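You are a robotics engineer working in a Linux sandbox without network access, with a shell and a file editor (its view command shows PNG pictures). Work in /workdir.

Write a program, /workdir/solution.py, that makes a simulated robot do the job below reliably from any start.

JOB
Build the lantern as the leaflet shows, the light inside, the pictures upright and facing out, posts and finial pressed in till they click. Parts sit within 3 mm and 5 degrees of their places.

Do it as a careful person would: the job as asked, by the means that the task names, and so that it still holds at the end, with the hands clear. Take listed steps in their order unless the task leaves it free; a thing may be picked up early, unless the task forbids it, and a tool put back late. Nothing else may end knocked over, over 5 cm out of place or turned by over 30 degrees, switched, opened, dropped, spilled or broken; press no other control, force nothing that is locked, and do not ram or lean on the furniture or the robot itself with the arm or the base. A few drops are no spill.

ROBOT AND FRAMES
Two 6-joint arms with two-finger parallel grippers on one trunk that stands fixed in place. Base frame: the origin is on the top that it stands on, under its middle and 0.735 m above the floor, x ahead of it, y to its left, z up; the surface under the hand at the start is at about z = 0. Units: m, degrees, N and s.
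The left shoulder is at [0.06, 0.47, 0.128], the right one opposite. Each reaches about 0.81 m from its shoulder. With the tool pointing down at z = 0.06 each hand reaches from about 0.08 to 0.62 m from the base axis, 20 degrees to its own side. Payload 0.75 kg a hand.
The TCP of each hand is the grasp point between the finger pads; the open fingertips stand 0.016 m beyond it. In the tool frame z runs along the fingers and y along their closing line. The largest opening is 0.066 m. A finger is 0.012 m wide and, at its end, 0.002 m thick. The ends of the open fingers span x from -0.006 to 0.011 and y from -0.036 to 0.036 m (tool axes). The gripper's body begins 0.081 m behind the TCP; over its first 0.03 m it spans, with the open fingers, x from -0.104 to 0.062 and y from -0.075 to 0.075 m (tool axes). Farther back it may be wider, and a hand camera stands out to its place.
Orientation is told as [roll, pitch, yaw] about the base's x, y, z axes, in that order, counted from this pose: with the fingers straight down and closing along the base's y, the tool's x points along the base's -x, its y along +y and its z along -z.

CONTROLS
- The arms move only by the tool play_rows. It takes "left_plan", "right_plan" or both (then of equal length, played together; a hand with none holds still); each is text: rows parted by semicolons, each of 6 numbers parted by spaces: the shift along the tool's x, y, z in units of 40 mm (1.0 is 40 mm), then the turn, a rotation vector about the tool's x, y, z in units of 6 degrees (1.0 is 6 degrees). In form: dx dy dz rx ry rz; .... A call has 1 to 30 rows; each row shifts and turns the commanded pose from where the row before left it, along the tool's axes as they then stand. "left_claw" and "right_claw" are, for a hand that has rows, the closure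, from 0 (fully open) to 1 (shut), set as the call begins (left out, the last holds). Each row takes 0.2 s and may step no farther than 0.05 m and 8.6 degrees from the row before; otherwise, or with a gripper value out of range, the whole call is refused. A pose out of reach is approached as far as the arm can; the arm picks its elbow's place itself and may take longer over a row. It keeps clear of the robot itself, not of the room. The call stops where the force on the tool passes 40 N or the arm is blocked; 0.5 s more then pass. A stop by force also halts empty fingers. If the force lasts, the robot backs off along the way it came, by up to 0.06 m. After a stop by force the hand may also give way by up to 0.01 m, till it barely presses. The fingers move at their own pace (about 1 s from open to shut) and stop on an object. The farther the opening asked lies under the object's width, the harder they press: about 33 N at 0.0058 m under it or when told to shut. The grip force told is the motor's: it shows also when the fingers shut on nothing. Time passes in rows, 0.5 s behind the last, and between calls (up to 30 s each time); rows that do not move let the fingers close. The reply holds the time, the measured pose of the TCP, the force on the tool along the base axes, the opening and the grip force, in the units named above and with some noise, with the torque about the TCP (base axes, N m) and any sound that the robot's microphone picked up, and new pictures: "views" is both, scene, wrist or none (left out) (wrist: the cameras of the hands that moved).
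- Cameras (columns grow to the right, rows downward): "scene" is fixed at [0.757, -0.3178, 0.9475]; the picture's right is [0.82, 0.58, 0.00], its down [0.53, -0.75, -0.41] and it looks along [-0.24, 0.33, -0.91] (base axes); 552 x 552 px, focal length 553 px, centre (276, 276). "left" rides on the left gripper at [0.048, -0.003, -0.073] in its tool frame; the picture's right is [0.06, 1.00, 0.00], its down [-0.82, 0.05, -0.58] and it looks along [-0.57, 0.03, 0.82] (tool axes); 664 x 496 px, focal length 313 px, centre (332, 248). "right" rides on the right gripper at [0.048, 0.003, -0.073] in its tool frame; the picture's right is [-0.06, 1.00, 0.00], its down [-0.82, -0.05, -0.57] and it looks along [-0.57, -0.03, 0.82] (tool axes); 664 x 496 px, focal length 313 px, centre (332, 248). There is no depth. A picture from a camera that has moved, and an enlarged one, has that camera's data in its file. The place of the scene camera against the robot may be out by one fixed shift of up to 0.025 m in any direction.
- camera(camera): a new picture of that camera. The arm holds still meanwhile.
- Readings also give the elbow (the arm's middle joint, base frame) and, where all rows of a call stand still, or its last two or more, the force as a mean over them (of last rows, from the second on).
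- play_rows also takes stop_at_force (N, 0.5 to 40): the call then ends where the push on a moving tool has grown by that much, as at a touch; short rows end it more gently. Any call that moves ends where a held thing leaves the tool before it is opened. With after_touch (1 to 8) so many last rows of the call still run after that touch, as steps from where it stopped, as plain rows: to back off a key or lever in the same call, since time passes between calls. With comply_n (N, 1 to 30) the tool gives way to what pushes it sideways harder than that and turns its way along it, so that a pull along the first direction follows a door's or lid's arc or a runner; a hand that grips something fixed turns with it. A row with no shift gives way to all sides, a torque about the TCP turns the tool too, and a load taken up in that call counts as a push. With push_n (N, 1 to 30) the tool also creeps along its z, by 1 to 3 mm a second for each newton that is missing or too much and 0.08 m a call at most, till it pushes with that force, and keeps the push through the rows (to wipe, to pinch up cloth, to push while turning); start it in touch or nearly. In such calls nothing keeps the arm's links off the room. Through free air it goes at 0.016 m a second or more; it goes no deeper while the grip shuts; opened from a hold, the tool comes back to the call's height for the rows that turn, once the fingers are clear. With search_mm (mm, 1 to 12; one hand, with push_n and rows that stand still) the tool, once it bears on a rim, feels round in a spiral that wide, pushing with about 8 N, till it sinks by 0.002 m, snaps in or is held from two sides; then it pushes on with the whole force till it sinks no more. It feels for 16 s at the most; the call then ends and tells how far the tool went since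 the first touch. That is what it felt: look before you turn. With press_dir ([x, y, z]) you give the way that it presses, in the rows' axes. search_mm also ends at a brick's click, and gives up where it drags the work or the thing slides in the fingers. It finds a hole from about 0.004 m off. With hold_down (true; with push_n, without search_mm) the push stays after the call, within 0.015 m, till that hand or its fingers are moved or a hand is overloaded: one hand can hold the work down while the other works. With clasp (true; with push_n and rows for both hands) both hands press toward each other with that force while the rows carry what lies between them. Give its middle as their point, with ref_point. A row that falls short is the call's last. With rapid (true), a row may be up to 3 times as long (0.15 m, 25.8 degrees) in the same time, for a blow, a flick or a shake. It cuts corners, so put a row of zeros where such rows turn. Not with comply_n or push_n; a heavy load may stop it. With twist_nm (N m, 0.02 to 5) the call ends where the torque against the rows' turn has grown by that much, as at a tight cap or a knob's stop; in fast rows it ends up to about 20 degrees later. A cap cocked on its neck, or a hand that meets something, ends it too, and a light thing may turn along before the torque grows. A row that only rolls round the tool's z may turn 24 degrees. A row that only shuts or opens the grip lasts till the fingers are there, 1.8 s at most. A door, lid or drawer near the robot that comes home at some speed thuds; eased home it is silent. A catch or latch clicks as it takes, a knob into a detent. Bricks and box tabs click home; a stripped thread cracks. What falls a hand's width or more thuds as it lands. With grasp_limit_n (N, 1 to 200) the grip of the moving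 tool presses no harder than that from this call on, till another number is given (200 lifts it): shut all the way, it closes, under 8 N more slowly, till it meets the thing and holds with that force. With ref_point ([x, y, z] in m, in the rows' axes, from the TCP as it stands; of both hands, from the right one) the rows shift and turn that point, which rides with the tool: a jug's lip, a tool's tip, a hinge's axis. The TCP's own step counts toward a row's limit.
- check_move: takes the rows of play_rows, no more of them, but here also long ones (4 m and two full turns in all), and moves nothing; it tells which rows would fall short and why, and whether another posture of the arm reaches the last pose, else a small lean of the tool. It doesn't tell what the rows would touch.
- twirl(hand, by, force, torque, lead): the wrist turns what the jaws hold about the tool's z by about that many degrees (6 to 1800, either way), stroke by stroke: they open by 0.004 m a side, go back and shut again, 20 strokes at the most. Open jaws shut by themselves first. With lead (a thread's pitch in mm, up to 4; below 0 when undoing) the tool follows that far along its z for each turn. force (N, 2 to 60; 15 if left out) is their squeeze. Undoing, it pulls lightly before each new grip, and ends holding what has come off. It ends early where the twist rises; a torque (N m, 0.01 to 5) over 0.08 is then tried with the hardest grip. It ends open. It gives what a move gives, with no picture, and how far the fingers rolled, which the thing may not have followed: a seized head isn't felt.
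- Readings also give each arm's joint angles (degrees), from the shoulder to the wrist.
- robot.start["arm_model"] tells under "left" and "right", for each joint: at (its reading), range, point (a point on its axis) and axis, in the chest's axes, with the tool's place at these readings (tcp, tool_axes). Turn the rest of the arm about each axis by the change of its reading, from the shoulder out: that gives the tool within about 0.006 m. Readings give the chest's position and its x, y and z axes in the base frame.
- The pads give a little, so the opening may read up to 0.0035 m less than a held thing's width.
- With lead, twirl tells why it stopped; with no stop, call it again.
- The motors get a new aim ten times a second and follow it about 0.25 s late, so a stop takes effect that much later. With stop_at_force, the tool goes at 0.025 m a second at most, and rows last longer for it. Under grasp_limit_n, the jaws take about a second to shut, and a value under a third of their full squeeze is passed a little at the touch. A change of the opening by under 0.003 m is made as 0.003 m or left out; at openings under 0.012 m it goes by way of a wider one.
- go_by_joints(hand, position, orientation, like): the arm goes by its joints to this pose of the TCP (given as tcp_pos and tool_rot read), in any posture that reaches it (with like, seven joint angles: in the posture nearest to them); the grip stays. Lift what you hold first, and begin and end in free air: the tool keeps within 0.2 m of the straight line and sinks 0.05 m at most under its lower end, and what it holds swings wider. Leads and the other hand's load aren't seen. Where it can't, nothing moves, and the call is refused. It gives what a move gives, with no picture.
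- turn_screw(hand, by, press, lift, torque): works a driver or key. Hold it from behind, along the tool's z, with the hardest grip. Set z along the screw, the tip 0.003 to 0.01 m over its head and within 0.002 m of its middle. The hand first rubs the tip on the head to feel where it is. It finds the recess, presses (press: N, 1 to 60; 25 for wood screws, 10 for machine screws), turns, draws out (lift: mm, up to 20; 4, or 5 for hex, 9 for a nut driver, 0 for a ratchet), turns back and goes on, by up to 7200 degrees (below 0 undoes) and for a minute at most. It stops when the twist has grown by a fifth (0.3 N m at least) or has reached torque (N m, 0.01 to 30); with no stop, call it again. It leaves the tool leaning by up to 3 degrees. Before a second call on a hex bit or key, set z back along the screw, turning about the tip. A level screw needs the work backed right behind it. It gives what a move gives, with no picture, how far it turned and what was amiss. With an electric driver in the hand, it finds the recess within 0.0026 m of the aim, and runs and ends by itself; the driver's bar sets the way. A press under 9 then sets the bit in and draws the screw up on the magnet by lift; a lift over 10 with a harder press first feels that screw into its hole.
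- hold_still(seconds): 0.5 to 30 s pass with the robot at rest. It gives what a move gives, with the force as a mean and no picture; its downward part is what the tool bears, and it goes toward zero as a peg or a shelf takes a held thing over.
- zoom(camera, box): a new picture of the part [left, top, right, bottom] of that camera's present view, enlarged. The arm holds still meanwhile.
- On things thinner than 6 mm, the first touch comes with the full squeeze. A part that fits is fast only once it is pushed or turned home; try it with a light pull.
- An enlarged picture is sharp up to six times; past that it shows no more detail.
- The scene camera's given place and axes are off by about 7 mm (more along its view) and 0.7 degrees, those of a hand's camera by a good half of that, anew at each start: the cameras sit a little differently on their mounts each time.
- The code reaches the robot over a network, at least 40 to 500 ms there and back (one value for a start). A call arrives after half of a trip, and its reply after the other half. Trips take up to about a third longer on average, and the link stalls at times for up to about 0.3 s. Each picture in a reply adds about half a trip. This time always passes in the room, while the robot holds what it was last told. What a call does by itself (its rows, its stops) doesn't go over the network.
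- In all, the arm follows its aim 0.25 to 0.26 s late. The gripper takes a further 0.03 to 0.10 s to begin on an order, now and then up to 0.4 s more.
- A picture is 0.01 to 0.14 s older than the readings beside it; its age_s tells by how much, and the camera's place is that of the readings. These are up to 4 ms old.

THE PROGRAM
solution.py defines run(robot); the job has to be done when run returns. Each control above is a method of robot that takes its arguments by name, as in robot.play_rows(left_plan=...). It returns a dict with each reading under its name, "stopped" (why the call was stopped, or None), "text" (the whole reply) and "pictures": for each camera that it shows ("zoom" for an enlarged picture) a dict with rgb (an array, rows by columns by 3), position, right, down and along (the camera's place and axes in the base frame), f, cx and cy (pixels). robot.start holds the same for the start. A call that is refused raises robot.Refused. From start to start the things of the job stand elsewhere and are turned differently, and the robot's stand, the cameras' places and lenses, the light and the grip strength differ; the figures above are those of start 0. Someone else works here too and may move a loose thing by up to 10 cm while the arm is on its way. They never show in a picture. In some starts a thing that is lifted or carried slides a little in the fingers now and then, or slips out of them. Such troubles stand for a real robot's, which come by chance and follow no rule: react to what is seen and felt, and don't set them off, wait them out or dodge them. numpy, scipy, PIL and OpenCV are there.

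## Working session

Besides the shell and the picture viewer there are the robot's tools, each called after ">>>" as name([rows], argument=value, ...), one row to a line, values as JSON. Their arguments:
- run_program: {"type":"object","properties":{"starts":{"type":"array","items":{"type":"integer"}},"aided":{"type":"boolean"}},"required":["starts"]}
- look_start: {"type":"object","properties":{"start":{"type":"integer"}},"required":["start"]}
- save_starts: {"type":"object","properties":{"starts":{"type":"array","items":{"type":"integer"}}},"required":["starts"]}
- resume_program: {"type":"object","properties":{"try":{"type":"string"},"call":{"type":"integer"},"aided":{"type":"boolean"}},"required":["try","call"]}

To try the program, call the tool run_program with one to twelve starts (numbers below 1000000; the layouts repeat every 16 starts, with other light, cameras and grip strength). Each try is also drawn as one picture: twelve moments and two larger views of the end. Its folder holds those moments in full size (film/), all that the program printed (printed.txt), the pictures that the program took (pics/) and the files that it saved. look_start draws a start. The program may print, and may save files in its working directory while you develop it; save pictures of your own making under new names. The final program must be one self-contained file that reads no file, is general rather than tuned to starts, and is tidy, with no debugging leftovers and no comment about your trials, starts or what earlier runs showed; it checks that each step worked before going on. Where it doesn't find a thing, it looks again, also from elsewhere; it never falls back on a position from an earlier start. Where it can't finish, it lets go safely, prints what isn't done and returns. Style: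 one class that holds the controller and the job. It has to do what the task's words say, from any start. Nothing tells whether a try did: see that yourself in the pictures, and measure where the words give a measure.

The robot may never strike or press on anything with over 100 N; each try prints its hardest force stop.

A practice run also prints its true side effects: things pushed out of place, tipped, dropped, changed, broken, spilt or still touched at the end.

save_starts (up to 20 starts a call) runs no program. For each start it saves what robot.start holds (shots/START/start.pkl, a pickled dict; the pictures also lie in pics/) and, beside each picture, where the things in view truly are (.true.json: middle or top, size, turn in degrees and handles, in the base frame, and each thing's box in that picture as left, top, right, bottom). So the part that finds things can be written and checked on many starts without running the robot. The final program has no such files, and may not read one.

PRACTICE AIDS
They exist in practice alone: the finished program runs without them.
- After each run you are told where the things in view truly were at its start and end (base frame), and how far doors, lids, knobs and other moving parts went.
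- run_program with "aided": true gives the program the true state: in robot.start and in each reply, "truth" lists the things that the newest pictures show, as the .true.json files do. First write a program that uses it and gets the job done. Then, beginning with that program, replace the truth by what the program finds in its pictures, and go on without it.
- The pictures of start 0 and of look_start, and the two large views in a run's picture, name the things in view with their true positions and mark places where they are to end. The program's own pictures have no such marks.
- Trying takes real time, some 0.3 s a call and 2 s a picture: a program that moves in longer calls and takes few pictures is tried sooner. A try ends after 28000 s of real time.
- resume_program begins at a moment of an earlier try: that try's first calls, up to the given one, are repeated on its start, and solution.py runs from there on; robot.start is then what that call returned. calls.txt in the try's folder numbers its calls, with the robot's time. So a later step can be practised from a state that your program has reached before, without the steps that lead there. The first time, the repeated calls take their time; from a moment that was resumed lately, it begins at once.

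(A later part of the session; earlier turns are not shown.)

```bash
cd /workdir && sed -n 521,1050p solution.py
```

```text
    table, seen = [], []
    for number, body in enumerate(bodies):
        mesh, at = body.mesh, eye @ world(body)
        corners = apply(at, mesh.corners)
        outside = corners @ bounds[:, :3].T + bounds[:, 3] < 0
        if outside.all(axis=0).any():
            continue
        normals = mesh.normals @ at[:3, :3].T
        offsets = (normals * apply(at, mesh.anchors)).sum(axis=1)
        seen.append((number, corners, offsets < 0))
        spots, astray = pixels(view, corners), outside.any(axis=1)
        for face in np.flatnonzero(offsets < -1e-6):
            ids = mesh.loops[face]
            if astray[ids[0]].any():
                if outside[ids[0]].all(axis=0).any():
                    continue
                loops = [pixels(view, clipped(corners[i], bounds)) for i in ids]
                loops = [loop for loop in loops if len(loop) > 2]
                if not loops:
                    continue
            else:
                loops = [spots[i] for i in ids]
            x0, y0 = np.maximum(loops[0].min(axis=0), 0).astype(int)
            x1, y1 = np.minimum(loops[0].max(axis=0) + 2, (w, h)).astype(int)
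            if x1 <= x0 or y1 <= y0:
                continue
            mask = np.zeros((y1 - y0, x1 - x0), np.uint8)
            cv2.fillPoly(mask, [((loop - (x0, y0)) * 16).astype(np.int32) for loop in loops], 1, shift=4)
            plane = (normals[face] / offsets[face]).astype(np.float32)
            near = plane[0] * us[x0:x1] + plane[2] + plane[1] * vs[y0:y1]
            near = np.minimum(near, 1 / max(corners[ids[0], 2].min(), NEAR))
            front = (mask > 0) & (near > nearness[y0:y1, x0:x1])
            nearness[y0:y1, x0:x1][front] = near[front]
            shown[y0:y1, x0:x1][front] = len(table)
            table.append((number, mesh.tones[face], *plane))
    table = np.array(table + [(-1, OTHER, 0, 0, 1e-3)])
    return SimpleNamespace(face=shown, body=table[:, 0].astype(int), tone=table[:, 1].astype(int),
                           plane=table[:, 2:], seen=seen)


def edge_samples(view, bodies, gap=7):
    """Points on the model edges that should show, with the tones on their two sides."""
    drawn, bounds, parts = render(view, bodies), frustum(view), []
    for number, corners, front in drawn.seen:
        mesh = bodies[number].mesh
        if not bodies[number].tracked:
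            continue
        facing = front[mesh.pairs].sum(axis=1)
        ids = np.flatnonzero((facing == 1) | ((facing == 2) & mesh.sharp))
        a, b = corners[mesh.edges[ids, 0]], corners[mesh.edges[ids, 1]]
        la, lb = (c @ bounds[:, :3].T + bounds[:, 3] for c in (a, b))
        cut = la / np.where(la == lb, 1, la - lb)
        t0, t1 = np.where(la < 0, cut, 0).max(axis=1), np.where(lb < 0, cut, 1).min(axis=1)
        inside = (t1 > t0) & ~((la < 0) & (lb < 0)).any(axis=1)
        ids, a, b, t0, t1 = (v[inside] for v in (ids, a, b, t0, t1))
        first, last = a + (b - a) * t0[:, None], a + (b - a) * t1[:, None]
        run = pixels(view, last) - pixels(view, first)
        length = np.linalg.norm(run, axis=1)
        count = np.where(length > 1.5, np.clip(np.round(length / gap), 1, 40), 0).astype(int)
        of = np.repeat(np.arange(len(ids)), count)
        share = (np.arange(len(of)) - np.repeat(np.cumsum(count) - count, count) + 0.5) / count[of]
        share = share * first[of, 2] / (share * first[of, 2] + (1 - share) * last[of, 2])
        parts.append((np.full(len(of), number), ids[of], t0[of] + share * (t1 - t0)[of],
                      first[of] + share[:, None] * (last - first)[of],
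                      run[of][:, ::-1] * (1, -1) / length[of, None], np.minimum(length / gap, 1)[of]))
    if not parts:
        return None
    body, edge, share, local, normal, weight = (np.concatenate(v) for v in zip(*parts))
    spot = pixels(view, local)
    keep = ((spot > 4) & (spot < np.array(view.size) - 5)).all(axis=1)

    def face_at(offset):
        u, v = np.clip(np.round(spot + offset * normal), 0, np.array(view.size) - 1).astype(int).T
        return drawn.face[v, u]

    faces = np.c_[face_at(-2), face_at(2)]
    owner, tone, planes = drawn.body[faces], drawn.tone[faces], drawn.plane[faces]
    depth = local[:, 2:] / np.maximum((planes * local[:, None]).sum(axis=2), 1e-6)
    own = owner == body[:, None]
    ahead = local[:, 2:] - depth
    keep &= own.any(axis=1) & (ahead < np.where(own, 4 * MM, 1.5 * MM)).all(axis=1)
    keep &= (own & (np.abs(ahead) < 4 * MM)).any(axis=1)
    bend = (planes[:, 0] * planes[:, 1]).sum(axis=1) / np.linalg.norm(planes, axis=2).prod(axis=1)
    alike = tone[:, 0] == tone[:, 1]
    keep &= ~alike | (bend < 0.85) | (np.abs(ahead).max(axis=1) > 5 * MM)
    keep &= ~(alike & np.isin(tone[:, 0], (HOLE, BLACK, GOLD, WOOD)))
    masked = np.array([not b.tracked and b.masks for b in bodies] + [False])
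    for offset in (-7, 7):
        near = face_at(offset)
        keep &= ~(masked[drawn.body[near]] & ((drawn.plane[near] * local).sum(axis=1) > 1))
    if not keep.any():
        return None
    point = apply(world(view.camera), local)
    for number in np.unique(body):
        point[body == number] = apply(inverse(world(bodies[number])), point[body == number])
    return SimpleNamespace(view=view, bodies=bodies, body=body[keep], edge=edge[keep], share=share[keep],
                           point=point[keep], spot=spot[keep], normal=normal[keep], tone=tone[keep],
                           weight=(weight * np.where(alike, 0.4, 1))[keep], scale=view.f / local[keep, 2])


def scan(found, reach):
    """Scores, along each sample's normal, how much the picture looks like its edge."""
    steps = np.arange(-reach - 3, reach + 4, dtype=np.float32)
    along = found.normal[:, ::-1] * (1, -1)
    colour = 0
    for side in (-1.5, 0, 1.5):
        grid = ((found.spot + side * along)[:, None] + steps[:, None] * found.normal[:, None]).astype(np.float32)
        colour = colour + cv2.remap(found.view.rgb, grid[..., 0], grid[..., 1], cv2.INTER_LINEAR,
                                    borderMode=cv2.BORDER_REPLICATE) / 3
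    slope = np.linalg.norm(colour[:, 2:] - colour[:, :-2], axis=2)
    low, mid, high = slope[:, 1:-3], slope[:, 2:-2], slope[:, 3:-1]
    peak = (mid >= low) & (mid > high)
    found.offset = steps[3:-3] + np.where(peak, (high - low) / np.maximum(2 * (2 * mid - low - high), 1e-6), 0)
    green, gold, wood = hues(colour)
    light, plain = colour.mean(axis=2), (1 - green) * (1 - wood)
    dark = np.clip((75 - light) / 25, 0, 1)
    match = np.stack([np.maximum(green, np.clip((22 - light) / 10, 0, 1)), np.clip((110 - light) / 25, 0, 1),
                      np.maximum(plain, 0.5 * (1 - green) * (1 - gold)), plain,
                      np.maximum(plain * np.clip((125 - light) / 25, 0, 1), dark * (1 - green)), plain,
                      np.maximum(wood * (1 - 0.6 * gold), 0.3 * plain), np.maximum(gold, 0.5 * wood), 1 + 0 * plain])
    rows = np.arange(len(light))
    (a, b), before, after = found.tone.T, slice(None, -6), slice(6, None)
    score = peak * mid / (mid + 0.12 * light[:, 3:-3] + 4) * (mid > 3.5)
    score = score * match[a, rows, before] * match[b, rows, after]
    for this, other, part in ((a, b, before), (b, a, after)):
        vague = (this == OTHER) & np.isin(other, (GREEN, GOLD))
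        score[vague] *= 1 - 0.8 * match[other, rows, part][vague]
    calm = np.minimum(*(ndimage.correlate1d(slope, np.r_[np.ones(4), np.zeros(9)][::way] / 4, mode="nearest")
                        for way in (1, -1)))[:, 2:-2]
    pale = (found.tone.min(axis=1) == WHITE) & (found.tone.max(axis=1) == OTHER)
    score[pale] *= np.clip(mid / (calm + 1e-3) - 2.5, 0, 1)[pale]
    rise = (BRIGHTNESS[b] - BRIGHTNESS[a]) * ((found.tone != OTHER).all(axis=1) | (found.tone == BLACK).any(axis=1))
    coloured = np.isin(found.tone, (GREEN, GOLD, WOOD)).any(axis=1) & ~(found.tone == HOLE).any(axis=1)
    wrong = (light[:, after] - light[:, before]) * rise[:, None] < 0
    penalty = np.where(coloured, 1, np.where((found.tone == WHITE).any(axis=1), 0.5, 0.1))
    found.score = (score * np.where(wrong, penalty[:, None], 1)).astype(np.float32)
    return found


def linearised(found, free):
    """How far each sample has moved along its normal, and how the free frames would move it."""
    view, points = found.view, np.empty_like(found.point)
    signs = np.zeros((len(points), len(free)))
    for number in np.unique(found.body):
        body, mine = found.bodies[number], found.body == number
        points[mine] = apply(world(body), found.point[mine])
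        signs[mine] = [int(rides_on(body, item)) - int(rides_on(view.camera, item)) for item in free]
    camera = world(view.camera)
    local = apply(inverse(camera), points)
    moved = ((pixels(view, local) - found.spot) * found.normal).sum(axis=1)
    pull = np.c_[found.normal, -(found.normal * local[:, :2]).sum(axis=1) / local[:, 2]]
    pull = (pull * view.f / local[:, 2:]) @ camera[:3, :3].T
    columns = []
    for k, item in enumerate(free):
        axes = np.eye(3) if item.parent is None else world(item.parent)[:3, :3]
        lever = np.cross(points - world(item)[:3, 3], pull)
        columns.append(signs[:, k:k + 1] * np.c_[pull @ axes, lever @ axes])
    return moved, np.hstack(columns)


def coarse(views, bodies, item, cov, seed=0, most=110):
    """Searches the uncertain range of one frame for the pose at which most edges agree."""
    root, dice, tables = np.linalg.cholesky(cov), np.random.default_rng(seed), []
    for view in views:
        found = edge_samples(view, bodies, gap=10)
        if found is None:
            continue
        rates = linearised(found, [item])[1] @ root
        sway = np.linalg.norm(rates, axis=1)
        use = (sway > 1e-6) & ((found.tone[:, 0] != found.tone[:, 1]) | (found.tone[:, 0] == WHITE))
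        if use.any():
            reach = int(np.clip(3 * np.percentile(sway[use], 90), 8, most))
            score = np.pad(scan(found, reach).score[use], ((0, 0), (most - reach + 12,) * 2))
            tables.append((rates[use], score * found.weight[use, None], np.maximum(found.scale[use] * MM / 4, 1)))
    if not tables:
        return
    rates, score, coarseness = (np.concatenate(v) for v in zip(*tables))
    pick = dice.permutation(len(rates))[:500]
    rates, score = rates[pick].astype(np.float32), score[pick]
    sway, rows = np.sqrt((rates ** 2).sum(axis=1).mean()), np.arange(len(pick))[:, None]
    best, size, count = np.zeros((1, 6)), 1.3, 4000
    while True:
        blur = max(1.5, 0.22 * sway * size)
        soft = np.zeros_like(score)
        for width, share in ((blur * 1.6, 0.35), (blur, 0.35), (blur * 0.5, 0.3)):
            soft += share * ndimage.maximum_filter1d(score, 2 * int(width) + 1, axis=1)
        tries = np.vstack([best, best[dice.integers(len(best), size=count)] + size * dice.normal(size=(count, 6))])
        columns = np.clip(rates @ tries.T.astype(np.float32) + most + 12.5, 0, score.shape[1] - 1).astype(np.int16)
        merit = soft[rows, columns].sum(axis=0)
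        merit = merit / max(merit.max(), 1e-6) - 0.003 * (tries ** 2).sum(axis=1)
        best = tries[np.argsort(-merit)[:25]]
        if blur <= 1.5:
            break
        size, count = size * 0.5, 2000
    item.at = nudged(item.at, root @ best[0])


def fit(views, bodies, priors, reaches=(12, 6)):
    """Moves the frames in priors, a list of (frame, expected pose, covariance), onto the pictures."""
    free = [item for item, _, _ in priors]
    stiff = np.zeros((6 * len(free),) * 2)
    for k, (_, _, cov) in enumerate(priors):
        stiff[6 * k:6 * k + 6, 6 * k:6 * k + 6] = np.linalg.inv(cov)
    normal, scans = stiff, []
    for reach in reaches:
        scans = [scan(s, reach + 2) for s in (edge_samples(view, bodies) for view in views) if s is not None]
        for width in np.geomspace(reach / 2, max(1.0, reach / 6), 6):
            normal = stiff.copy()
            pull = stiff @ np.concatenate([step_between(item.at, mean) for item, mean, _ in priors])
            for found in scans:
                moved, rates = linearised(found, free)
                slack = np.hypot(width, 0.15 * MM * found.scale)
                miss = found.offset - moved[:, None]
                merit = found.score / (1 + (miss / slack[:, None]) ** 2) ** 2
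                rows, best = np.arange(len(miss)), merit.argmax(axis=1)
                found.miss, found.merit = miss[rows, best], merit[rows, best]
                close = np.abs(found.miss) < np.hypot(1.6, 0.45 * MM * found.scale)
                found.hit = close & (found.score[rows, best] > 0.12)
                weight = found.weight * found.merit / (1 + (0.3 * MM * found.scale) ** 2)
                normal += rates.T @ (rates * weight[:, None])
                pull += rates.T @ (weight * found.miss)
            for item, step in zip(free, np.linalg.solve(normal, pull).reshape(-1, 6)):
                item.at = nudged(item.at, step)
    return SimpleNamespace(scans=scans, free=free, cov=np.linalg.inv(normal))


def support(result, item):
    """Of the outline that tells where a frame is, the share that the pictures bear out, and its length."""
    hits = total = 0.0
    for found in result.scans:
        riding = np.array([rides_on(body, item) for body in found.bodies])[found.body]
        telling = (riding != rides_on(found.view.camera, item)) & (found.tone[:, 0] != found.tone[:, 1])
        hits += found.weight[telling & found.hit].sum()
        total += found.weight[telling].sum()
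    return hits / max(total, 1e-6), total


def evidence(share, length):
    """About the log odds that something is where a fit has it, from its support."""
    return 0.4 * length * (share - FOUND)


def sure(part, share):
    """Whether this share of its outline shows a part to be where it was not expected."""
    return share > (FOUND + part.good) / 2


def glance(views, bodies, item):
    """The support for a frame about where it is; nothing is moved."""
    expected = item.at
    result = fit(views, bodies, [(item, expected, spread(1, 1))])
    item.at = expected
    return support(result, item)


def widening(cov):
    return [cov, 3 * cov, 6 * cov]


def lock_on(views, bodies, item, ranges, enough=0.8):
    """Searches ever wider ranges, given as covariances, for one frame till the views bear it out."""
    expected, tries = item.at, []
    for (level, cov), afresh in itertools.product(enumerate(ranges), (True, False)):
        item.at = expected if afresh else max(tries, key=FIRST)[2]
        coarse(views, bodies, item, cov if afresh else cov / 2, seed=len(tries))
        share, length = support(fit(views, bodies, [(item, expected, 2 * cov)], (8,)), item)
        off = step_between(expected, item.at)
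        tries.append((evidence(share, length) - 2 * level - off @ np.linalg.solve(cov, off) / 2, share, item.at, cov))
        if share > enough and length > 15:
            break
    _, share, item.at, item.cov = max(tries, key=FIRST)
    return share


# ---------------------------------------------------------------- the arm

UPPER, CRANK, FORE, HAND = np.hypot(0.3, 0.06), np.arctan2(0.06, 0.3), 0.3, 0.2
LOWEST = np.array([-100, -60, 27, -140, 18, -168]) * DEG
HIGHEST = np.array([100, 67, 150, 140, 121, 168]) * DEG
LEVER = np.array([0.6, 0.6, 0.45, 0.22, 0.22, 0.1])
STIFFNESS = np.array([43, 265, 227, 78, 37, 10.4])
FRICTION = np.array([0.25, 0.7, 0.45, 0.15, 0.17, 0.28]) * DEG
RUN_UP = np.array([0.45, 0.4, 0.6, 1.0, 1.0, 1.0]) * DEG


def chain(shoulder, q):
    """The tool's pose, and a point and the direction of each joint's axis."""
    swing = about_z(q[0])
    fore = swing @ about_y(q[1] + q[2])
    elbow = shoulder + UPPER * swing @ about_y(q[1] + CRANK)[:, 2]
    wrist = elbow + FORE * fore[:, 2]
    rolled = fore @ about_z(q[3])
    rot = rolled @ about_y(q[4]) @ about_z(q[5])
    points = np.array([shoulder, shoulder, elbow, wrist, wrist, wrist])
    axes = np.array([Z, swing[:, 1], swing[:, 1], fore[:, 2], rolled[:, 1], rot[:, 2]])
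    return pose(wrist + HAND * rot[:, 2], rot), points, axes


def jacobian(shoulder, q):
    tool, points, axes = chain(shoulder, q)
    return np.c_[np.cross(axes, tool[:3, 3] - points), axes].T


def joints_for(shoulder, tool, near=None):
    """Joint angles for a tool pose, elbow up; beyond reach the arm is simply stretched."""
    wrist = tool[:3, 3] - HAND * tool[:3, 2] - shoulder
    bend = np.arccos(np.clip((wrist @ wrist - UPPER ** 2 - FORE ** 2) / (2 * UPPER * FORE), -1, 1))
    lean = np.arctan2(np.hypot(*wrist[:2]), wrist[2]) - np.arctan2(FORE * np.sin(bend), UPPER + FORE * np.cos(bend))
    swing = np.arctan2(wrist[1], wrist[0])
    m = (about_z(swing) @ about_y(lean + bend)).T @ tool[:3, :3]
    q = np.array([swing, lean - CRANK, bend + CRANK, np.arctan2(m[1, 2], m[0, 2]),
                  np.arccos(np.clip(m[2, 2], -1, 1)), np.arctan2(m[2, 1], -m[2, 0])])
    return q if near is None else near + (q - near + np.pi) % (2 * np.pi) - np.pi


def in_range(q, margin=0.0):
    return bool((q > LOWEST + margin).all() and (q < HIGHEST - margin).all())


def weight_levers(shoulder, q):
    """The moment of the arm's own weight about each joint, in N m."""
    tool, points, axes = chain(shoulder, q)
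    places = np.array([(points[1] + points[2]) / 2, (points[2] + points[3]) / 2,
                       apply(tool, (-0.01, 0, -0.12))])
    loads = np.array([0.72, 0.62, 0.52])[:, None] * -9.8 * Z
    borne = (0, 0, 1, 2, 2, 2)
    return np.array([axes[j] @ np.cross(places[borne[j]:] - points[j], loads[borne[j]:]).sum(axis=0)
                     for j in range(6)])


def row_text(poses):
    rows = []
    for a, b in zip(poses, poses[1:]):
        step = inverse(a) @ b
        rows.append(" ".join("%.5f" % v for v in np.r_[step[:3, 3] / 0.04, turn_vector(step[:3, :3]) / (6 * DEG)]))
    return ";".join(rows)


def arm_balls(shoulder, q, balls):
    """The hand's balls and some along the two links, in the world."""
    tool, points, _ = chain(shoulder, q)
    shares = np.linspace(0, 1, 6)[1:, None]
    links = np.vstack([points[1] + shares * (points[2] - points[1]), points[2] + shares * (points[3] - points[2])])
    return np.vstack([placed(tool, balls), np.c_[links, np.full(len(links), 0.037)]])


def span(a, b):
    """About how far the hand goes between two sets of joint angles."""
    return np.linalg.norm((b - a) * LEVER)


# ---------------------------------------------------------------- learning an arm's errors

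def nearness(a, b, width):
    return np.exp(-0.5 * cdist(a * LEVER, b * LEVER, "sqeuclidean") / width ** 2)


def posture(shoulder, q, mileage):
    """The ways in which the true tool pose may differ from the read one: everywhere, nearby, by play."""
    rates, whole = jacobian(shoulder, q), pivoted(chain(shoulder, q)[0][:3, 3] - shoulder)
    return SimpleNamespace(
        q=q, mileage=mileage,
        everywhere=np.c_[whole @ np.sqrt(spread(12, 0.5)), rates * 1.5 * DEG,
                         rates * weight_levers(shoulder, q) * 0.2 * DEG],
        nearby=np.c_[rates * 0.6 * DEG, np.sqrt(spread(1.5, 0.3))],
        play=np.c_[rates * 0.1 * DEG, np.sqrt(spread(0.3, 0.05))])


def stacked(postures):
    return SimpleNamespace(**{key: np.vstack([getattr(p, key) for p in postures]) for key in vars(postures[0])})


def kinship(a, b):
    """Covariance between the reading errors at two stacks of postures."""
    each = np.ones((6, 6))
    return (a.everywhere @ b.everywhere.T + a.nearby @ b.nearby.T * np.kron(nearness(a.q, b.q, 0.15), each)
            + a.play @ b.play.T * np.kron(np.exp(-np.abs(a.mileage - b.mileage.T) / 0.01), each))


def error_model(sights):
    """Regression over sights: (posture, error seen there, its covariance)."""
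    postures, errors, noises = zip(*sights)
    postures = stacked(postures)
    weights = np.linalg.inv(kinship(postures, postures) + block_diag(*noises))
    return SimpleNamespace(postures=postures, weights=weights, gains=weights @ np.concatenate(errors))


def reading_error(model, at):
    """The step from the read tool pose to the true one, and its covariance."""
    at = stacked([at])
    if model is None:
        return np.zeros(6), kinship(at, at)
    kin = kinship(at, model.postures)
    return kin @ model.gains, kinship(at, at) - kin @ model.weights @ kin.T


def leads(shoulder, seen, qs, sides):
    """How far each joint's aim has to lead its angle, at rest after moving to these sides.

    seen holds earlier (angles, sides, leads); a side of 0 marks a joint that told nothing.
    """
    count = len(seen)
    angles = np.array([s[0] for s in seen] + list(qs))
    signs = np.array([s[1] for s in seen] + list(sides))
    sag = np.array([weight_levers(shoulder, q) for q in angles]) / STIFFNESS
    result = signs * FRICTION - sag
    close, closest = (nearness(angles, angles[:count], width) for width in (0.15, 0.015))
    for j in range(6):
        use = np.flatnonzero(signs[:count, j])
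        if len(use):
            side, load = signs[:, j], sag[:, j] / DEG
            terms = np.c_[0.3 + 0 * side, 0.4 * load, 0.25 * side, 0.2 * side * np.abs(load)]
            alike = np.outer(side, side[use])
            kin = (terms @ terms[use].T + close[:, use] * (0.12 ** 2 + 0.08 ** 2 * alike)
                   + closest[:, use] * 0.08 ** 2 * (1 + alike))
            missed = np.array([seen[k][2][j] for k in use]) - result[use, j]
            result[count:, j] += kin[count:] @ np.linalg.solve(kin[use] + 0.1 ** 2 * np.eye(len(use)), missed)
    return result[count:]


def eased(count):
    """Shares of a way that starts and ends slowly, in steps of at most 1 / count."""
    steps = np.r_[0.3, 0.7, np.ones(max(int(np.ceil(count - 2.1)), 0)), 0.7, 0.3, 0.1]
    return np.cumsum(steps) / steps.sum()


def strain(q):
    """How awkward a posture is."""
    bend, wrist = (q[2] - CRANK) / DEG, q[4] / DEG
    return (max(50 - bend, 0) / 20) ** 2 + (max(45 - wrist, 0) / 20) ** 2 + (max(abs(q[3]) / DEG - 70, 0) / 40) ** 2


# ---------------------------------------------------------------- the controller and the job

def tool_reading(state, name):
    rot = Rotation.from_euler("xyz", state[name + "_tool_rot"], degrees=True)
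    return pose(state[name + "_tcp_pos"], rot.as_matrix() @ DOWN)


def camera_reading(picture):
    rot = Rotation.from_matrix(np.c_[picture["right"], picture["down"], picture["along"]])
    return pose(picture["position"], rot.as_matrix())


def camera_node(name, picture, parent, mm, deg):
    at = camera_reading(picture) if parent is None else inverse(parent.at) @ camera_reading(picture)
    axes = np.kron(np.eye(2), at[:3, :3])
    return node(name, at, parent=parent, cov=axes @ spread(mm, deg) @ axes.T, wide=view_of(picture, None))


def new_arm(start, name):
    tool = node(name, tool_reading(start, name), cov=None)
    chest = pose(start["chest position"], np.transpose(start["chest axes"]))
    shoulder = apply(chest, start["arm_model"][name]["point"][1])
    fingers = [node("finger", np.eye(4), finger_mesh(side, backs), tool, tracked=backs[0] < 30, masks=True, side=side)
               for side in (1, -1) for backs in ((25, 0), (97, 65, 42, 28, 25))]
    return SimpleNamespace(
        name=name, tool=tool, shoulder=shoulder, fingers=fingers,
        palm=node("palm", np.eye(4), PALM, tool, tracked=False, masks=True),
        lens=node("lens", np.eye(4), LENS, tool, tracked=False, masks=True),
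        forearm=node("forearm", np.eye(4), FOREARM, tracked=False, masks=True),
        camera=camera_node(name, start["pictures"][name], tool, (3, 3, 6), 0.4),
        q=joints_for(shoulder, tool.at), aim=None, side=np.zeros(6), edge=np.zeros(6),
        mileage=0.0, rests=[], sights=[], errors=None, held=None)


class LanternBuilder:
    """Moves the arms, keeps a model of the table up to date from the pictures, and builds the lantern."""

    def __init__(self, robot):
        self.robot = robot
        self.state = dict(robot.start)
        self.dice = np.random.default_rng(0)
        self.arms = [new_arm(robot.start, name) for name in HANDS]
        self.scene = camera_node("scene", robot.start["pictures"]["scene"], None, (8, 8, 14), 0.9)
        self.things, self.fitting = [], None
        self.heading, self.shunned, self.daring = None, [], 0.0
        self.set_kit()
        self.sense()

    # ------------------------------------------------------------ readings

    def call(self, control, **arguments):
        try:
            reply = getattr(self.robot, control)(**arguments)
        except self.robot.Refused as refusal:
            raise RuntimeError(f"{control} was refused: {refusal}") from None
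        heard = str(reply.get("heard"))
        if self.fitting and ("snap" in heard or "pop" in heard):
            self.fitting.clicked = "pop" not in heard
        self.state.update(reply)
        self.sense()
        return reply

    def sense(self):
        for arm in self.arms:
            arm.read, arm.gap = tool_reading(self.state, arm.name), self.state[arm.name + "_finger_gap"]
            arm.force = np.array(self.state[arm.name + "_contact_force"])
            q = joints_for(arm.shoulder, arm.read)
            arm.mileage, arm.q = arm.mileage + span(arm.q, q), q
            error, arm.tool.cov = self.error_at(arm, q)
            arm.tool.at = nudged(arm.read, error)
            for finger in arm.fingers:
                finger.at = pose(Y * finger.side * arm.gap / 2)
            points = chain(arm.shoulder, q)[1]
            arm.forearm.at = pose(points[2], about_z(q[0]) @ about_y(q[1] + q[2]))

    def error_at(self, arm, q):
        return reading_error(arm.errors, posture(arm.shoulder, q, arm.mileage + span(arm.q, q)))

    def joints_to_read(self, arm, tool):
        """The joint angles that the arm will read when its tool truly has this pose."""
        q = joints_for(arm.shoulder, tool)
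        for _ in range(3):
            q = joints_for(arm.shoulder, nudged(tool, -self.error_at(arm, q)[0]), q)
        return q

    def other(self, arm):
        return self.arms[arm is self.arms[0]]

    # ------------------------------------------------------------ moving the joints

    def jump(self, arm, q):
        """Gives the arm an absolute aim, from which rows can then be counted."""
        tool = chain(arm.shoulder, q)[0]
        angles = Rotation.from_matrix(tool[:3, :3] @ DOWN).as_euler("xyz", degrees=True)
        self.call("go_by_joints", hand=arm.name, position=tool[:3, 3].tolist(), orientation=angles.tolist())
        arm.aim, arm.side = q, np.zeros(6)

    def play(self, arm, aims, **options):
```

```bash
cd /workdir && sed -n 1050,1560p solution.py
```

```text
    def play(self, arm, aims, **options):
        """Plays joint aims as rows, split where they would be too long; tells why they were stopped, if they were."""
        rows = [arm.aim]
        for aim in aims:
            last = rows[-1]
            step = step_between(chain(arm.shoulder, last)[0], chain(arm.shoulder, aim)[0])
            count = 1 + int(max(np.linalg.norm(step[:3]) / 0.046, np.linalg.norm(step[3:]) / (8 * DEG)))
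            rows += [last + (aim - last) * (k + 1) / count for k in range(count)]
        for first in range(0, len(rows) - 1, 30):
            part = rows[first:first + 31]
            options[arm.name + "_plan"] = row_text([chain(arm.shoulder, q)[0] for q in part])
            reply = self.call("play_rows", **options)
            arm.aim = part[-1]
            if reply["stopped"]:
                self.jump(arm, self.idle_aim(arm))
                return reply["stopped"]
        return None

    def drive(self, arm, path, free=True):
        """Leads the read joint angles along a path, allowing for each joint's sag and friction.

        Where the hand ends in free air, the leads that the joints needed are noted for next time.
        """
        here, side, run, sides = arm.q, arm.side, np.zeros(6), []
        for q in path:
            moving = np.abs(q - here) > np.where(np.sign(q - here) == side, 0.02, 0.07) * DEG
            heading = np.where(moving, np.sign(q - here), side)
            run = np.where(heading == side, run, 0) + moving * np.abs(q - here)
            here, side = np.where(moving, q, here), heading
            sides.append(side)
        lead = leads(arm.shoulder, arm.rests, [arm.q, *path], [arm.side, *sides])
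        gone = np.cumsum(np.abs(np.diff([arm.q, *path], axis=0)), axis=0)
        unturned = np.cumprod(np.array(sides) * arm.side > 0, axis=0)
        aims = path + lead[1:] + (arm.edge - lead[0]) * unturned * np.exp(-gone / (2 * DEG))
        aims[:, 2] = np.maximum(aims[:, 2], CRANK + 5 * DEG)
        stopped = self.play(arm, aims)
        if stopped:
            raise RuntimeError(f"the {arm.name} arm was {stopped}")
        arm.side, arm.edge = side, arm.aim - (arm.q if free else path[-1])
        if free:
            arm.rests = (arm.rests + [(arm.q, side * (run > 0.3 * DEG), arm.edge)])[-120:]

    @staticmethod
    def idle_aim(arm):
        return arm.q + leads(arm.shoulder, arm.rests, [arm.q], [np.zeros(6)])[0]

    def rest(self, arm):
        """Takes the lead off the joints, so that they do not creep on."""
        self.play(arm, [self.idle_aim(arm)])
        arm.side = np.zeros(6)

    def claw(self, arm, gap):
        self.play(arm, [arm.aim], **{arm.name + "_claw": float(np.clip(1 - gap / WIDEST, 0, 1))})

    def line(self, arm, start, end, step):
        """Joint angles along a straight way between two true tool poses."""
        way = step_between(start, end)
        shares = eased(max(np.linalg.norm(way[:3]), 0.15 * np.linalg.norm(way[3:])) / step)
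        return np.array([self.joints_to_read(arm, nudged(start, way * share)) for share in shares])

    def glide(self, arm, tool, step=0.012, free=True):
        """Moves the tool straight to a true pose."""
        self.drive(arm, self.line(arm, arm.tool.at, tool, step), free)

    def land(self, arm, tool, onward=()):
        """Comes down to a true pose with every joint sliding, which ends the same way each time.

        From there the tool goes on through the onward poses, where it may touch something.
        """
        goal = self.joints_to_read(arm, tool)
        run = goal - self.joints_to_read(arm, shifted(tool, Z * 0.014))
        run = np.where(run < -0.05 * DEG, -1, 1) * np.maximum(np.abs(run), RUN_UP)
        path = [(arm.q + goal - run) / 2, goal - run, goal - run, *(goal - np.outer(1 - eased(4), run))]
        self.drive(arm, np.array(path + [self.joints_to_read(arm, at) for at in onward]), free=not onward)

    def press(self, arm, forces):
        """Pushes straight down at the fingertips with one force after the other, till the part clicks."""
        rates = jacobian(arm.shoulder, arm.q)
        torques = -(rates[:3] + np.cross(rates[3:].T, arm.read[:3, :3] @ PINCH).T)[2]
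        start = arm.q + leads(arm.shoulder, arm.rests, [arm.q], [np.clip(torques / 0.1, -1, 1)])[0]
        for force in forces:
            aim = start + force * torques / STIFFNESS
            if self.play(arm, [(arm.aim + aim) / 2, aim, aim]) or self.fitting.clicked:
                break
        self.play(arm, [(arm.aim + self.idle_aim(arm)) / 2, self.idle_aim(arm)])
        arm.side = np.zeros(6)

    # ------------------------------------------------------------ keeping clear

    def balls_of(self, arm, gap=None, held=True):
        balls = hand_balls(arm.gap if gap is None else gap)
        balls[:, 3] += 0.02 * np.maximum(-balls[:, 2], 0)
        return np.vstack([balls, placed(arm.held.at, part_balls(arm.held))]) if arm.held and held else balls

    def filled(self, arm, tool=None):
        """The balls that the arm fills at a true tool pose, or where it is."""
        q = joints_for(arm.shoulder, arm.tool.at if tool is None else tool)
        return arm_balls(arm.shoulder, q, self.balls_of(arm))

    def space(self, arm, without=(), gap=None, held=True, others=None):
        """What the arm has to keep clear of; `others` are balls, the other arm's if not given."""
        without = [*without, *(each.held for each in self.arms)]
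        things = [item for item in self.things if not any(item is other for other in without)]
        return SimpleNamespace(arm=arm, boxes=boxes_of(things), balls=self.balls_of(arm, gap, held),
                               others=self.filled(self.other(arm)) if others is None else others)

    @staticmethod
    def rooms(space, q):
        """How far the arm is from the table, from the other arm and from each box."""
        balls = arm_balls(space.arm.shoulder, q, space.balls)
        other = gap_between(balls, space.others) - 0.008 if len(space.others) else 1.0
        return np.r_[(balls[:, 2] - balls[:, 3]).min(), other, all_gaps(balls, space.boxes).min(axis=0)]

    def room(self, space, q):
        return self.rooms(space, q).min()

    def cost(self, space, tool, least=1.5 * MM, ample=10 * MM):
        """How awkward and tight a true tool pose is; infinite where it cannot be taken."""
        arm, wrist, least = space.arm, tool[:3, 3] - HAND * tool[:3, 2], least - self.daring
        if wrist[2] < 0.05 or np.linalg.norm(wrist - arm.shoulder) > UPPER + FORE - 0.003:
            return np.inf
        q = joints_for(arm.shoulder, tool)
        room = self.room(space, q) if in_range(q) else -np.inf
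        if room <= least:
            return np.inf
        read = joints_for(arm.shoulder, nudged(tool, -self.error_at(arm, q)[0]))
        tight = (max(ample - room, 0) / (ample - least)) ** 2
        return strain(read) + 2 * tight + 2 * self.setbacks(arm, q, 0.04) if in_range(read) else np.inf

    def setbacks(self, arm, q, within):
        """How often the present step has gone wrong with the arm near these joint angles."""
        return sum(its_arm is arm and span(q, goal) < within for its_arm, goal in self.shunned)

    def route(self, space, start, goal, margin, headroom):
        """A way through joint space, found in a lazily checked road map.

        It keeps a margin from everything, except that it may near an end as close to a thing as that end is.
        """
        shoulder, ends = space.arm.shoulder, [(q, self.rooms(space, q) - 2 * MM) for q in (start, goal)]
        wanted = np.r_[margin + headroom, np.full(len(ends[0][1]) - 1, margin)]

        def clear(q):
            least = np.min([wanted] + [rooms + 0.2 * span(q, end) for end, rooms in ends], axis=0)
            return (self.rooms(space, q) >= least).all()

        def passable(a, b):
            shares = np.linspace(0, 1, 3 + int(span(a, b) / 0.01))[1:-1]
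            return all(clear(a + (b - a) * s) for s in self.dice.permutation(shares))

        if passable(start, goal):
            return [start, goal]
        above = [joints_for(shoulder, shifted(chain(shoulder, q)[0] @ pose(-Z * back), Z * rise))
                 for q in (start, goal) for back, rise in ((0, 0.04), (0, 0.1), (0.03, 0.03), (0.04, 0.1))]
        stops = [start, goal] + [q for q in above if in_range(q) and clear(q)]
        for scatter in (0.05, 0.08, 0.12, 0.2):
            for share in np.clip(self.dice.uniform(-0.3, 1.3, 70), 0, 1):
                aside = self.dice.normal(size=6) * 0.7 - (0, 1, 0, 0, 0, 0)
                q = start + (goal - start) * share + scatter * aside / LEVER
                if in_range(q) and clear(q):
                    stops.append(q)
            lengths, checked = cdist(stops * LEVER, stops * LEVER) + 0.06, set()
            for _ in range(250):
                far, before = dijkstra(lengths, indices=1, return_predecessors=True)
                if np.isinf(far[0]):
                    break
                way = [0]
                while way[-1] != 1:
                    way.append(before[way[-1]])
                for a, b in zip(way, way[1:]):
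                    if (a, b) not in checked and not passable(stops[a], stops[b]):
                        lengths[a, b] = lengths[b, a] = np.inf
                        break
                    checked.add((a, b))
                else:
                    return [stops[k] for k in way]
        return None

    def travel(self, arm, tool):
        """Takes the tool to a true pose by a clear way."""
        start, goal = joints_for(arm.shoulder, arm.tool.at), joints_for(arm.shoulder, tool)
        self.heading, space = (arm, goal), self.space(arm)
        way = self.route(space, start, goal, 0.025, HEADROOM) or self.route(space, start, goal, 0.008, 0)
        if way is None:
            raise RuntimeError(f"the {arm.name} arm has no clear way")
        path = []
        for a, b in zip(way, way[1:]):
            path += [a + (b - a) * s for s in eased(max(span(a, b) / 0.03, np.linalg.norm(b - a) / (7 * DEG)))]
        self.drive(arm, np.array([self.joints_to_read(arm, chain(arm.shoulder, q)[0]) for q in path]))

    @staticmethod
    def parking(arm):
        return pose(arm.shoulder + (0.3, 0, 0.13), DOWN)

    def park(self, arm):
        self.travel(arm, self.parking(arm))

    def make_way(self, arm, tools):
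        """Sends the other arm off if it is near any of these tool poses."""
        other = self.other(arm)
        if min(gap_between(self.filled(arm, tool), self.filled(other)) for tool in tools) < 0.05:
            self.park(other)

    # ------------------------------------------------------------ looking

    def snap(self, camera, focus=None, radius=0.06):
        """A new view from a camera, enlarged round the focus if there is one."""
        if focus is not None:
            local, size = apply(inverse(world(camera)), focus), np.array(camera.wide.size)
            half = size * np.clip(radius * camera.wide.f / max(local[2], NEAR) / size.min(), 1 / 12, 1 / 2)
            middle = np.clip(pixels(camera.wide, local), half, size - half)
            box = np.round(np.r_[middle - half, middle + half]).astype(int).tolist()
            return view_of(self.call("zoom", camera=camera.name, box=box)["pictures"]["zoom"], camera)
        return view_of(self.call("camera", camera=camera.name)["pictures"][camera.name], camera)

    def close_ups(self, part, cameras, point=None):
        """Views of a part: whole ones from a hand that is at it, enlarged ones from farther off."""
        focus, views = apply(world(part), part.middle if point is None else point), []
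        for camera in cameras:
            near = np.linalg.norm(world(camera)[:3, 3] - focus) < 0.16
            views.append(self.snap(camera) if near else self.snap(camera, focus, part.radius + 0.04))
        return views

    def all_cameras(self):
        return [arm.camera for arm in self.arms] + [self.scene]

    def bodies(self):
        return self.things + [part for arm in self.arms for part in (*arm.fingers, arm.palm, arm.lens, arm.forearm)]

    def family(self, part):
        """A part with all that stands on it."""
        return [other for other in [self.base, *self.parts] if rides_on(other, part)]

    def measure(self, views, part=None, doubts=()):
        """Fits the hands, the cameras, the loose base and a part to the views, and learns the arms' errors."""
        bodies, base = self.bodies(), self.base
        frames = [arm.tool for arm in self.arms] + [self.scene, base] + ([part] if part else [])
        expected = [frame.at for frame in frames]
        looking = [(arm, arm.tool.cov) for arm in self.arms if any(view.camera is arm.camera for view in views)]
        self.scene.cov = self.scene.cov + spread(0.1, 0.02)
        base.cov = base.cov + doubt(base, 0.3, 0.3)
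        for arm, cov in looking:
            if np.trace(cov[:3, :3]) > (1.2 * MM) ** 2:
                firm = [changed(body, tracked=False) if body is arm.held else body for body in bodies]
                lock_on(views, firm, arm.tool, widening(cov), 0.9)
        if np.trace(base.cov[:3, :3]) > (1.5 * MM) ** 2 and not base.lost:
            lock_on(views, bodies, base, widening(base.cov))
        if part:
            lock_on(views, bodies, part, [doubt(part, *each) for each in doubts], part.good)
        result = fit(views, bodies, [(f, at, f.cov + spread(0.005, 0.001)) for f, at in zip(frames, expected)])
        share, length = support(result, base)
        if length > 60 and share < 0.6:
            for frame, at in zip(frames, expected):
                frame.at = at
            base.cov = base.cov + doubt(base, *JOLT)
            raise RuntimeError("the base is not where it was")
        for k, frame in enumerate(frames):
            frame.cov = result.cov[6 * k:6 * k + 6, 6 * k:6 * k + 6]
        for arm, cov in looking:
            if np.trace(arm.tool.cov) < 0.8 * np.trace(cov) and support(result, arm.tool)[0] > FOUND:
                error, noise = step_between(arm.read, arm.tool.at), arm.tool.cov + spread(0.05, 0.02)
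                arm.sights = (arm.sights + [(posture(arm.shoulder, arm.q, arm.mileage), error, noise)])[-70:]
                arm.errors = error_model(arm.sights)
        return result

    def sees(self, part, views, doubts):
        """Measures a part, and tells whether it is there; one that is hidden is taken to be."""
        expected = part.at
        if glance(views, self.bodies(), part)[1] < HIDDEN:
            self.measure(views)
            return True
        there = evidence(*support(self.measure(views, part, doubts), part)) > -1.5
        if not there:
            part.at = expected
        return there

    # ------------------------------------------------------------ watching with a free hand

    @staticmethod
    def lookouts(arm, focus):
        """Tool poses from which the hand's camera has the focus clear of its fingers."""
        mount = arm.camera.at
        sight = mount[:3, :3] @ unit((0, -0.33, 1))
        pitch = np.arctan2(sight[0], sight[2])
        for bearing, rise, distance, roll in itertools.product(
                range(0, 360, 15), (25, 35, 48, 62), (0.2, 0.27, 0.35), (0, 90, 180, 270)):
            rot = about_z(bearing * DEG) @ about_y((90 + rise) * DEG) @ about_z(roll * DEG)
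            eye = focus - distance * rot[:, 2]
            rot = rot @ about_y(-pitch)
            yield pose(eye - rot @ mount[:3, 3], rot)

    def watch(self, arm, focus, busy=()):
        """Puts the hand where its camera sees the focus past all things and past the other arm at its busy poses."""
        other, camera = self.other(arm), arm.camera
        crowd = np.vstack([self.filled(other, tool) for tool in [other.tool.at, *busy]])
        blinds = np.vstack([self.filled(other, tool) for tool in busy or [other.tool.at]])
        space, now = self.space(arm, others=crowd), joints_for(arm.shoulder, arm.tool.at)
        scene_line, tries, rated = unit(focus - self.scene.at[:3, 3]), [], []
        for tool in [arm.tool.at, *self.lookouts(arm, focus)]:
            q, eye = joints_for(arm.shoulder, tool), tool @ camera.at
            line, (u, v) = focus - eye[:3, 3], pixels(camera.wide, apply(inverse(eye), focus)) / camera.wide.size
            if in_range(q, 3 * DEG) and abs(u - 0.5) < 0.3 and 0.08 < v < 0.36 and line @ eye[:3, 2] > 0.1:
                effort = 0.3 * strain(q) + 0.8 * span(now, q) + 0.4 * (tool is not arm.tool.at)
                effort += self.setbacks(arm, q, 0.12)
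                tries.append((effort + 2 * np.linalg.norm(line) + 3 * (unit(line) @ scene_line) ** 2, tool, q, line))
        for cost, tool, q, line in sorted(tries, key=FIRST):
            if len(rated) > 5 and cost > min(rated, key=FIRST)[0]:
                break
            if self.room(space, q) > 0.035:
                ray = np.c_[focus - np.outer(np.linspace(0.03, 0.2, 18), unit(line)), np.zeros(18)]
                free = min(gaps(ray, space.boxes).min(), gap_between(ray, blinds) + 0.005)
                rated.append((cost + 3 * np.clip(1 - free / 0.012, 0, 1.5), tool))
        tool = min(rated, key=FIRST)[1] if rated else self.parking(arm)
        if tool is not arm.tool.at:
            self.travel(arm, tool)
            self.rest(arm)
            self.measure([self.snap(camera)])

    # ------------------------------------------------------------ finding the kit

    def set_kit(self):
        """Makes the model of the board and what stands on it; the leaflet's stand is a slope behind it.

        The panels lean loosely in their racks, so their edges are not used to measure anything else.
        """
        self.board = board = thing("board", np.eye(4))
        self.base = thing("base", pose(Z * 18 * MM), board)
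        self.base.cov = doubt(self.base, 0.5, 0.5)
        self.posts = [thing("post", pose(np.r_[at, 11] * MM), board) for at in POST_HOLDERS]
        self.panels = [thing("panel", pose(np.r_[at, 0] * MM), board) for at in PANEL_RACKS]
        for post, panel in zip(self.posts, self.panels):
            post.home, panel.home, panel.tracked = post.at, panel.at, False
        self.puck, self.roof, self.finial = (thing(name, np.eye(4), board) for name in ("puck", "roof", "finial"))
        self.parts = [self.puck, *self.posts, *self.panels, self.roof, self.finial]
        self.kit = [board, self.base, *self.posts, *self.panels]
        self.kit += [thing("holder", pose(np.r_[at, 0] * MM), board) for at in POST_HOLDERS + [FINIAL_HOLDER]]
        self.kit += [thing("rack", pose(np.r_[at, 0] * MM), board) for at in PANEL_RACKS]
        self.leaflet = thing("leaflet", pose((-0.195, 0, -BOARD_TOP), about_y(-27.5 * DEG)), board)

    def calibrate_camera(self, arm):
        """Finds how the hand's camera sits on its mount from the outline of the fingers."""
        camera, nominal, tries = arm.camera, arm.camera.at, []
        views = [view_of(self.robot.start["pictures"][arm.name], camera), self.snap(camera)]
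        for seed in range(8):
            camera.at = nominal
            coarse(views, arm.fingers, camera, camera.cov * (1 + seed % 2), seed)
            result = fit(views, arm.fingers, [(camera, nominal, camera.cov)], (12, 6, 4))
            tries.append((support(result, camera)[0], camera.at))
        camera.at = max(tries, key=FIRST)[1]

    def blobs(self, view, part):
        """Where patches of the part's colours lie that the model does not explain, the best in size first."""
        green, gold, wood = hues(view.rgb)
        light, bodies, camera, found = view.rgb.mean(axis=2), self.bodies(), world(view.camera), []
        shades = {GREEN: green, GOLD: gold * (light > 35),
                  WHITE: (1 - green) * (1 - wood) * (light > 1.2 * np.median(light))}
        drawn, leaflet = render(view, bodies), [k for k, body in enumerate(bodies) if body is self.leaflet]
        for tone, area in part.patches.items():
            explained = np.isin(drawn.tone, (tone, HOLE, GREY)) | np.isin(drawn.body, leaflet)
            mask = (shades[tone] > 0.5) & ~ndimage.binary_dilation(explained[drawn.face], iterations=2)
            if tone == WHITE:
                mask = ndimage.binary_opening(mask, iterations=2)
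            labels, _ = ndimage.label(ndimage.binary_dilation(mask, iterations=2))
            for k, box in enumerate(ndimage.find_objects(labels)):
                rows, columns = np.nonzero((labels[box] == k + 1) & mask[box])
                middle = columns.mean() + box[1].start, rows.mean() + box[0].start
                ray = camera[:3, :3] @ np.r_[(middle - view.centre) / view.f, 1]
                depth = (0.025 - camera[2, 3]) / min(ray[2], -1e-3)
                place, size = camera[:3, 3] + depth * ray, len(rows) * (depth / view.f) ** 2
                if 0.2 < place[0] < 0.74 and abs(place[1]) < 0.6 and area / 8 < size < area * 6:
                    found.append((abs(np.log(size / area)), place))
        return [place for _, place in sorted(found, key=FIRST)]

    def find_kit(self):
        """Finds the board by the green base on it, and ties the world frame to it."""
        board, kit = self.board, self.kit
        bodies, scene = self.bodies() + kit, (self.scene, self.scene.at, self.scene.cov)
        view, tries = self.snap(self.scene, (0.38, -0.04, 0), 0.45), []
        for place in self.blobs(view, self.base)[:5]:
            board.at = pose((*place[:2], BOARD_TOP))
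            coarse([view], bodies, board, spread((12, 12, 8), (0.7, 0.7, 5)))
            tries.append((support(fit([view], bodies, [(board, board.at, spread(10, 2))]), board)[0], board.at))
        share, seen = max(tries, key=FIRST, default=(0, None))
        if share < 0.4:
            return False
        board.at = pose((*seen[:2, 3], BOARD_TOP), about_z(np.arctan2(seen[1, 0], seen[0, 0])))
        self.scene.at = board.at @ inverse(seen) @ self.scene.at
        on_table = board, board.at, spread((15, 15, 0.01), (0.01, 0.01, 6))
        self.scene.cov = fit([view], bodies, [scene, on_table]).cov[:6, :6]
        fit([view], bodies, [scene])
        self.things, leaflet = kit + [self.leaflet], self.leaflet
        if lock_on([view], self.bodies(), leaflet, widening(spread((15, 20, 1), (0.2, 0.5, 3))), 0.7) < 0.4:
            leaflet.boxes = leaflet.boxes + (0.015, 0, 0, 0.015, 0.03, 0, 0)
        leaflet.tracked = False
        return True

    def find_panel(self, panel):
        """Measures how a panel leans in its rack, and which way it faces."""
        view, = self.close_ups(panel, [self.scene])
        panel.tracked = True
        lock_on([view], self.bodies(), panel, [doubt(panel, *each) for each in LEANS], panel.good)
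        self.face(panel, view)
        panel.home, panel.tracked = panel.at, False

    def face(self, panel, view):
        """Turns the model of a panel so that its x points out of the picture, if the view shows enough of a side."""
        bodies = self.bodies()
        drawn = render(view, bodies)
        side = np.isin(drawn.body[drawn.face], [k for k, body in enumerate(bodies) if body is panel])
        light = view.rgb.mean(axis=2)[ndimage.binary_erosion(side, iterations=12)]
        if len(light) > 2000:
            pictured = np.percentile(light, 3) < 0.75 * np.percentile(light, 80)
            if pictured != ((inverse(world(panel)) @ world(view.camera))[0, 3] > 0):
                panel.at = panel.at @ pose(rot=about_z(np.pi))

    def find_hands(self):
        """Lets each hand look at the base from high up, and moves the world frame to where the arms have it."""
        for arm in self.arms:
            side = np.sign(arm.shoulder[1])
            rot = about_z(side * 90 * DEG) @ about_y(40 * DEG) @ about_z(np.pi) @ DOWN
            self.travel(arm, pose(self.board.at[:3, 3] + (-0.03, side * 0.17, 0.2), rot))
            self.measure([self.snap(arm.camera)])
        shift = np.mean([step_between(arm.tool.at, arm.read) for arm in self.arms], axis=0) * (1, 1, 0, 0, 0, 0)
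        for frame in (self.board, self.scene):
            frame.at = nudged(frame.at, shift)
        for arm in self.arms:
            arm.sights = [(at, error + shift, noise) for at, error, noise in arm.sights]
            arm.errors = error_model(arm.sights) if arm.sights else None
        self.sense()

    # ------------------------------------------------------------ finding loose parts

    def floors(self, part, place):
        """The heights of what a part may lie on at about this place: the table, the board or the base."""
        heights = [0]
        for under in (self.board, self.base):
            if under is not part and not under.lost:
                inset = (under.boxes[0, 3:5] - np.abs(apply(inverse(world(under)), place)[:2])).min()
                heights = heights * int(inset < 0.015) + [world(under)[2, 3]] * int(inset > -0.015)
        return heights

    def resting(self, part, place, eye):
        """The poses in which a part may rest on the line from an eye to a place, each with its slack."""
        for floor in self.floors(part, place):
            for tilt, height, yaws, slack in part.rests:
                middle = place + (eye - place) * (floor + height * MM - place[2]) / (eye - place)[2]
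                for yaw in yaws:
                    at = pose(middle, about_z(yaw * DEG) @ about_y(tilt * DEG)) @ pose(-part.middle)
                    yield inverse(self.board.at) @ at, slack

    def recognise(self, part, place, views):
        """Tries the ways a part can rest at about this place, keeps the likeliest, and tells the best support."""
        part.tracked, wide = True, 5 + 40 * part.radius
        bodies = [body for body in self.bodies() if not rides_on(body, part)] + self.family(part)
        tools = [(arm.tool, arm.tool.at, arm.tool.cov) for arm in self.arms if arm.camera is views[0].camera]

        def tried(expected, slack):
            (mm, deg), part.at = slack, expected
            cov = doubt(part, (wide, wide, mm), (deg, deg, 14))
            coarse(views, bodies, part, cov)
            share, length = support(fit(views, bodies, [(part, expected, cov), *tools]), part)
            for tool, at, _ in tools:
                tool.at = at
            off = step_between(expected, part.at)
            odds = evidence(share, length) - (deg + off @ np.linalg.solve(cov, off)) / 4
            return odds, share * (length > HIDDEN), part.at, slack

        tries = [tried(*rest) for rest in self.resting(part, place, world(views[-1].camera)[:3, 3])]
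        if part.name == "post":
            _, _, at, slack = max(tries, key=FIRST)
            tries.append(tried(at @ pose(2 * part.middle, turn(X * np.pi)), slack))
        part.at, part.cov = max(tries, key=FIRST)[2], doubt(part, 2, 3)
        return max(share for _, share, _, _ in tries)

    def spot(self, part, views):
        """Looks for a loose part in the views, and enters it in the model if it is there."""
        self.things = [item for item in self.things if not rides_on(item, part)]
        part.parent, part.lost, tries = self.board, True, []
        for view, place in ((view, place) for view in views for place in self.blobs(view, part)[:4]):
            tries.append((self.recognise(part, place, [self.snap(view.camera, place, part.radius + 0.03)]), part.at))
            if tries[-1][0] > part.good:
                break
        share, part.at = max(tries, key=FIRST, default=(0, part.at))
        if sure(part, share):
            self.things += self.family(part)
            part.lost = part.studied = part.tracked = False

    def two_views(self, part):
        """Close views of where the model has a part, from the nearest free hand and from the scene camera."""
        place = apply(world(part), part.middle)
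        arm = min(self.arms, key=lambda each: np.linalg.norm(place - each.shoulder) + bool(each.held))
        self.watch(arm, place)
        return [self.snap(camera, place, part.radius + 0.03) for camera in (arm.camera, self.scene)]

    def study(self, part):
        """Looks at a part from a hand as well, since one view leaves its place and tilt in doubt."""
        views = self.two_views(part)
        part.lost, part.studied = not sure(part, self.recognise(part, apply(world(part), part.middle), views)), True
        for view in views * (part.name == "panel"):
            self.face(part, view)

    def haunts(self, part):
        """Where a lost part is looked for first: in and on a seat that it was taken to, and where it came from."""
        rises = () if part.seat is None else (0, 0.85 * part.entry)
        seats = [(self.base, shifted(part.seat, Z * rise)) for rise in rises]
        return seats if part.home is None else seats + [(self.board, part.home)]

    def retrace(self, part, parent, at):
        """Looks for a lost part at a pose, and enters it in the model if it is there."""
        self.things = [item for item in self.things if item is not part] + [part]
        part.parent, part.at, part.tracked = parent, at, False
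        views = self.two_views(part)
```

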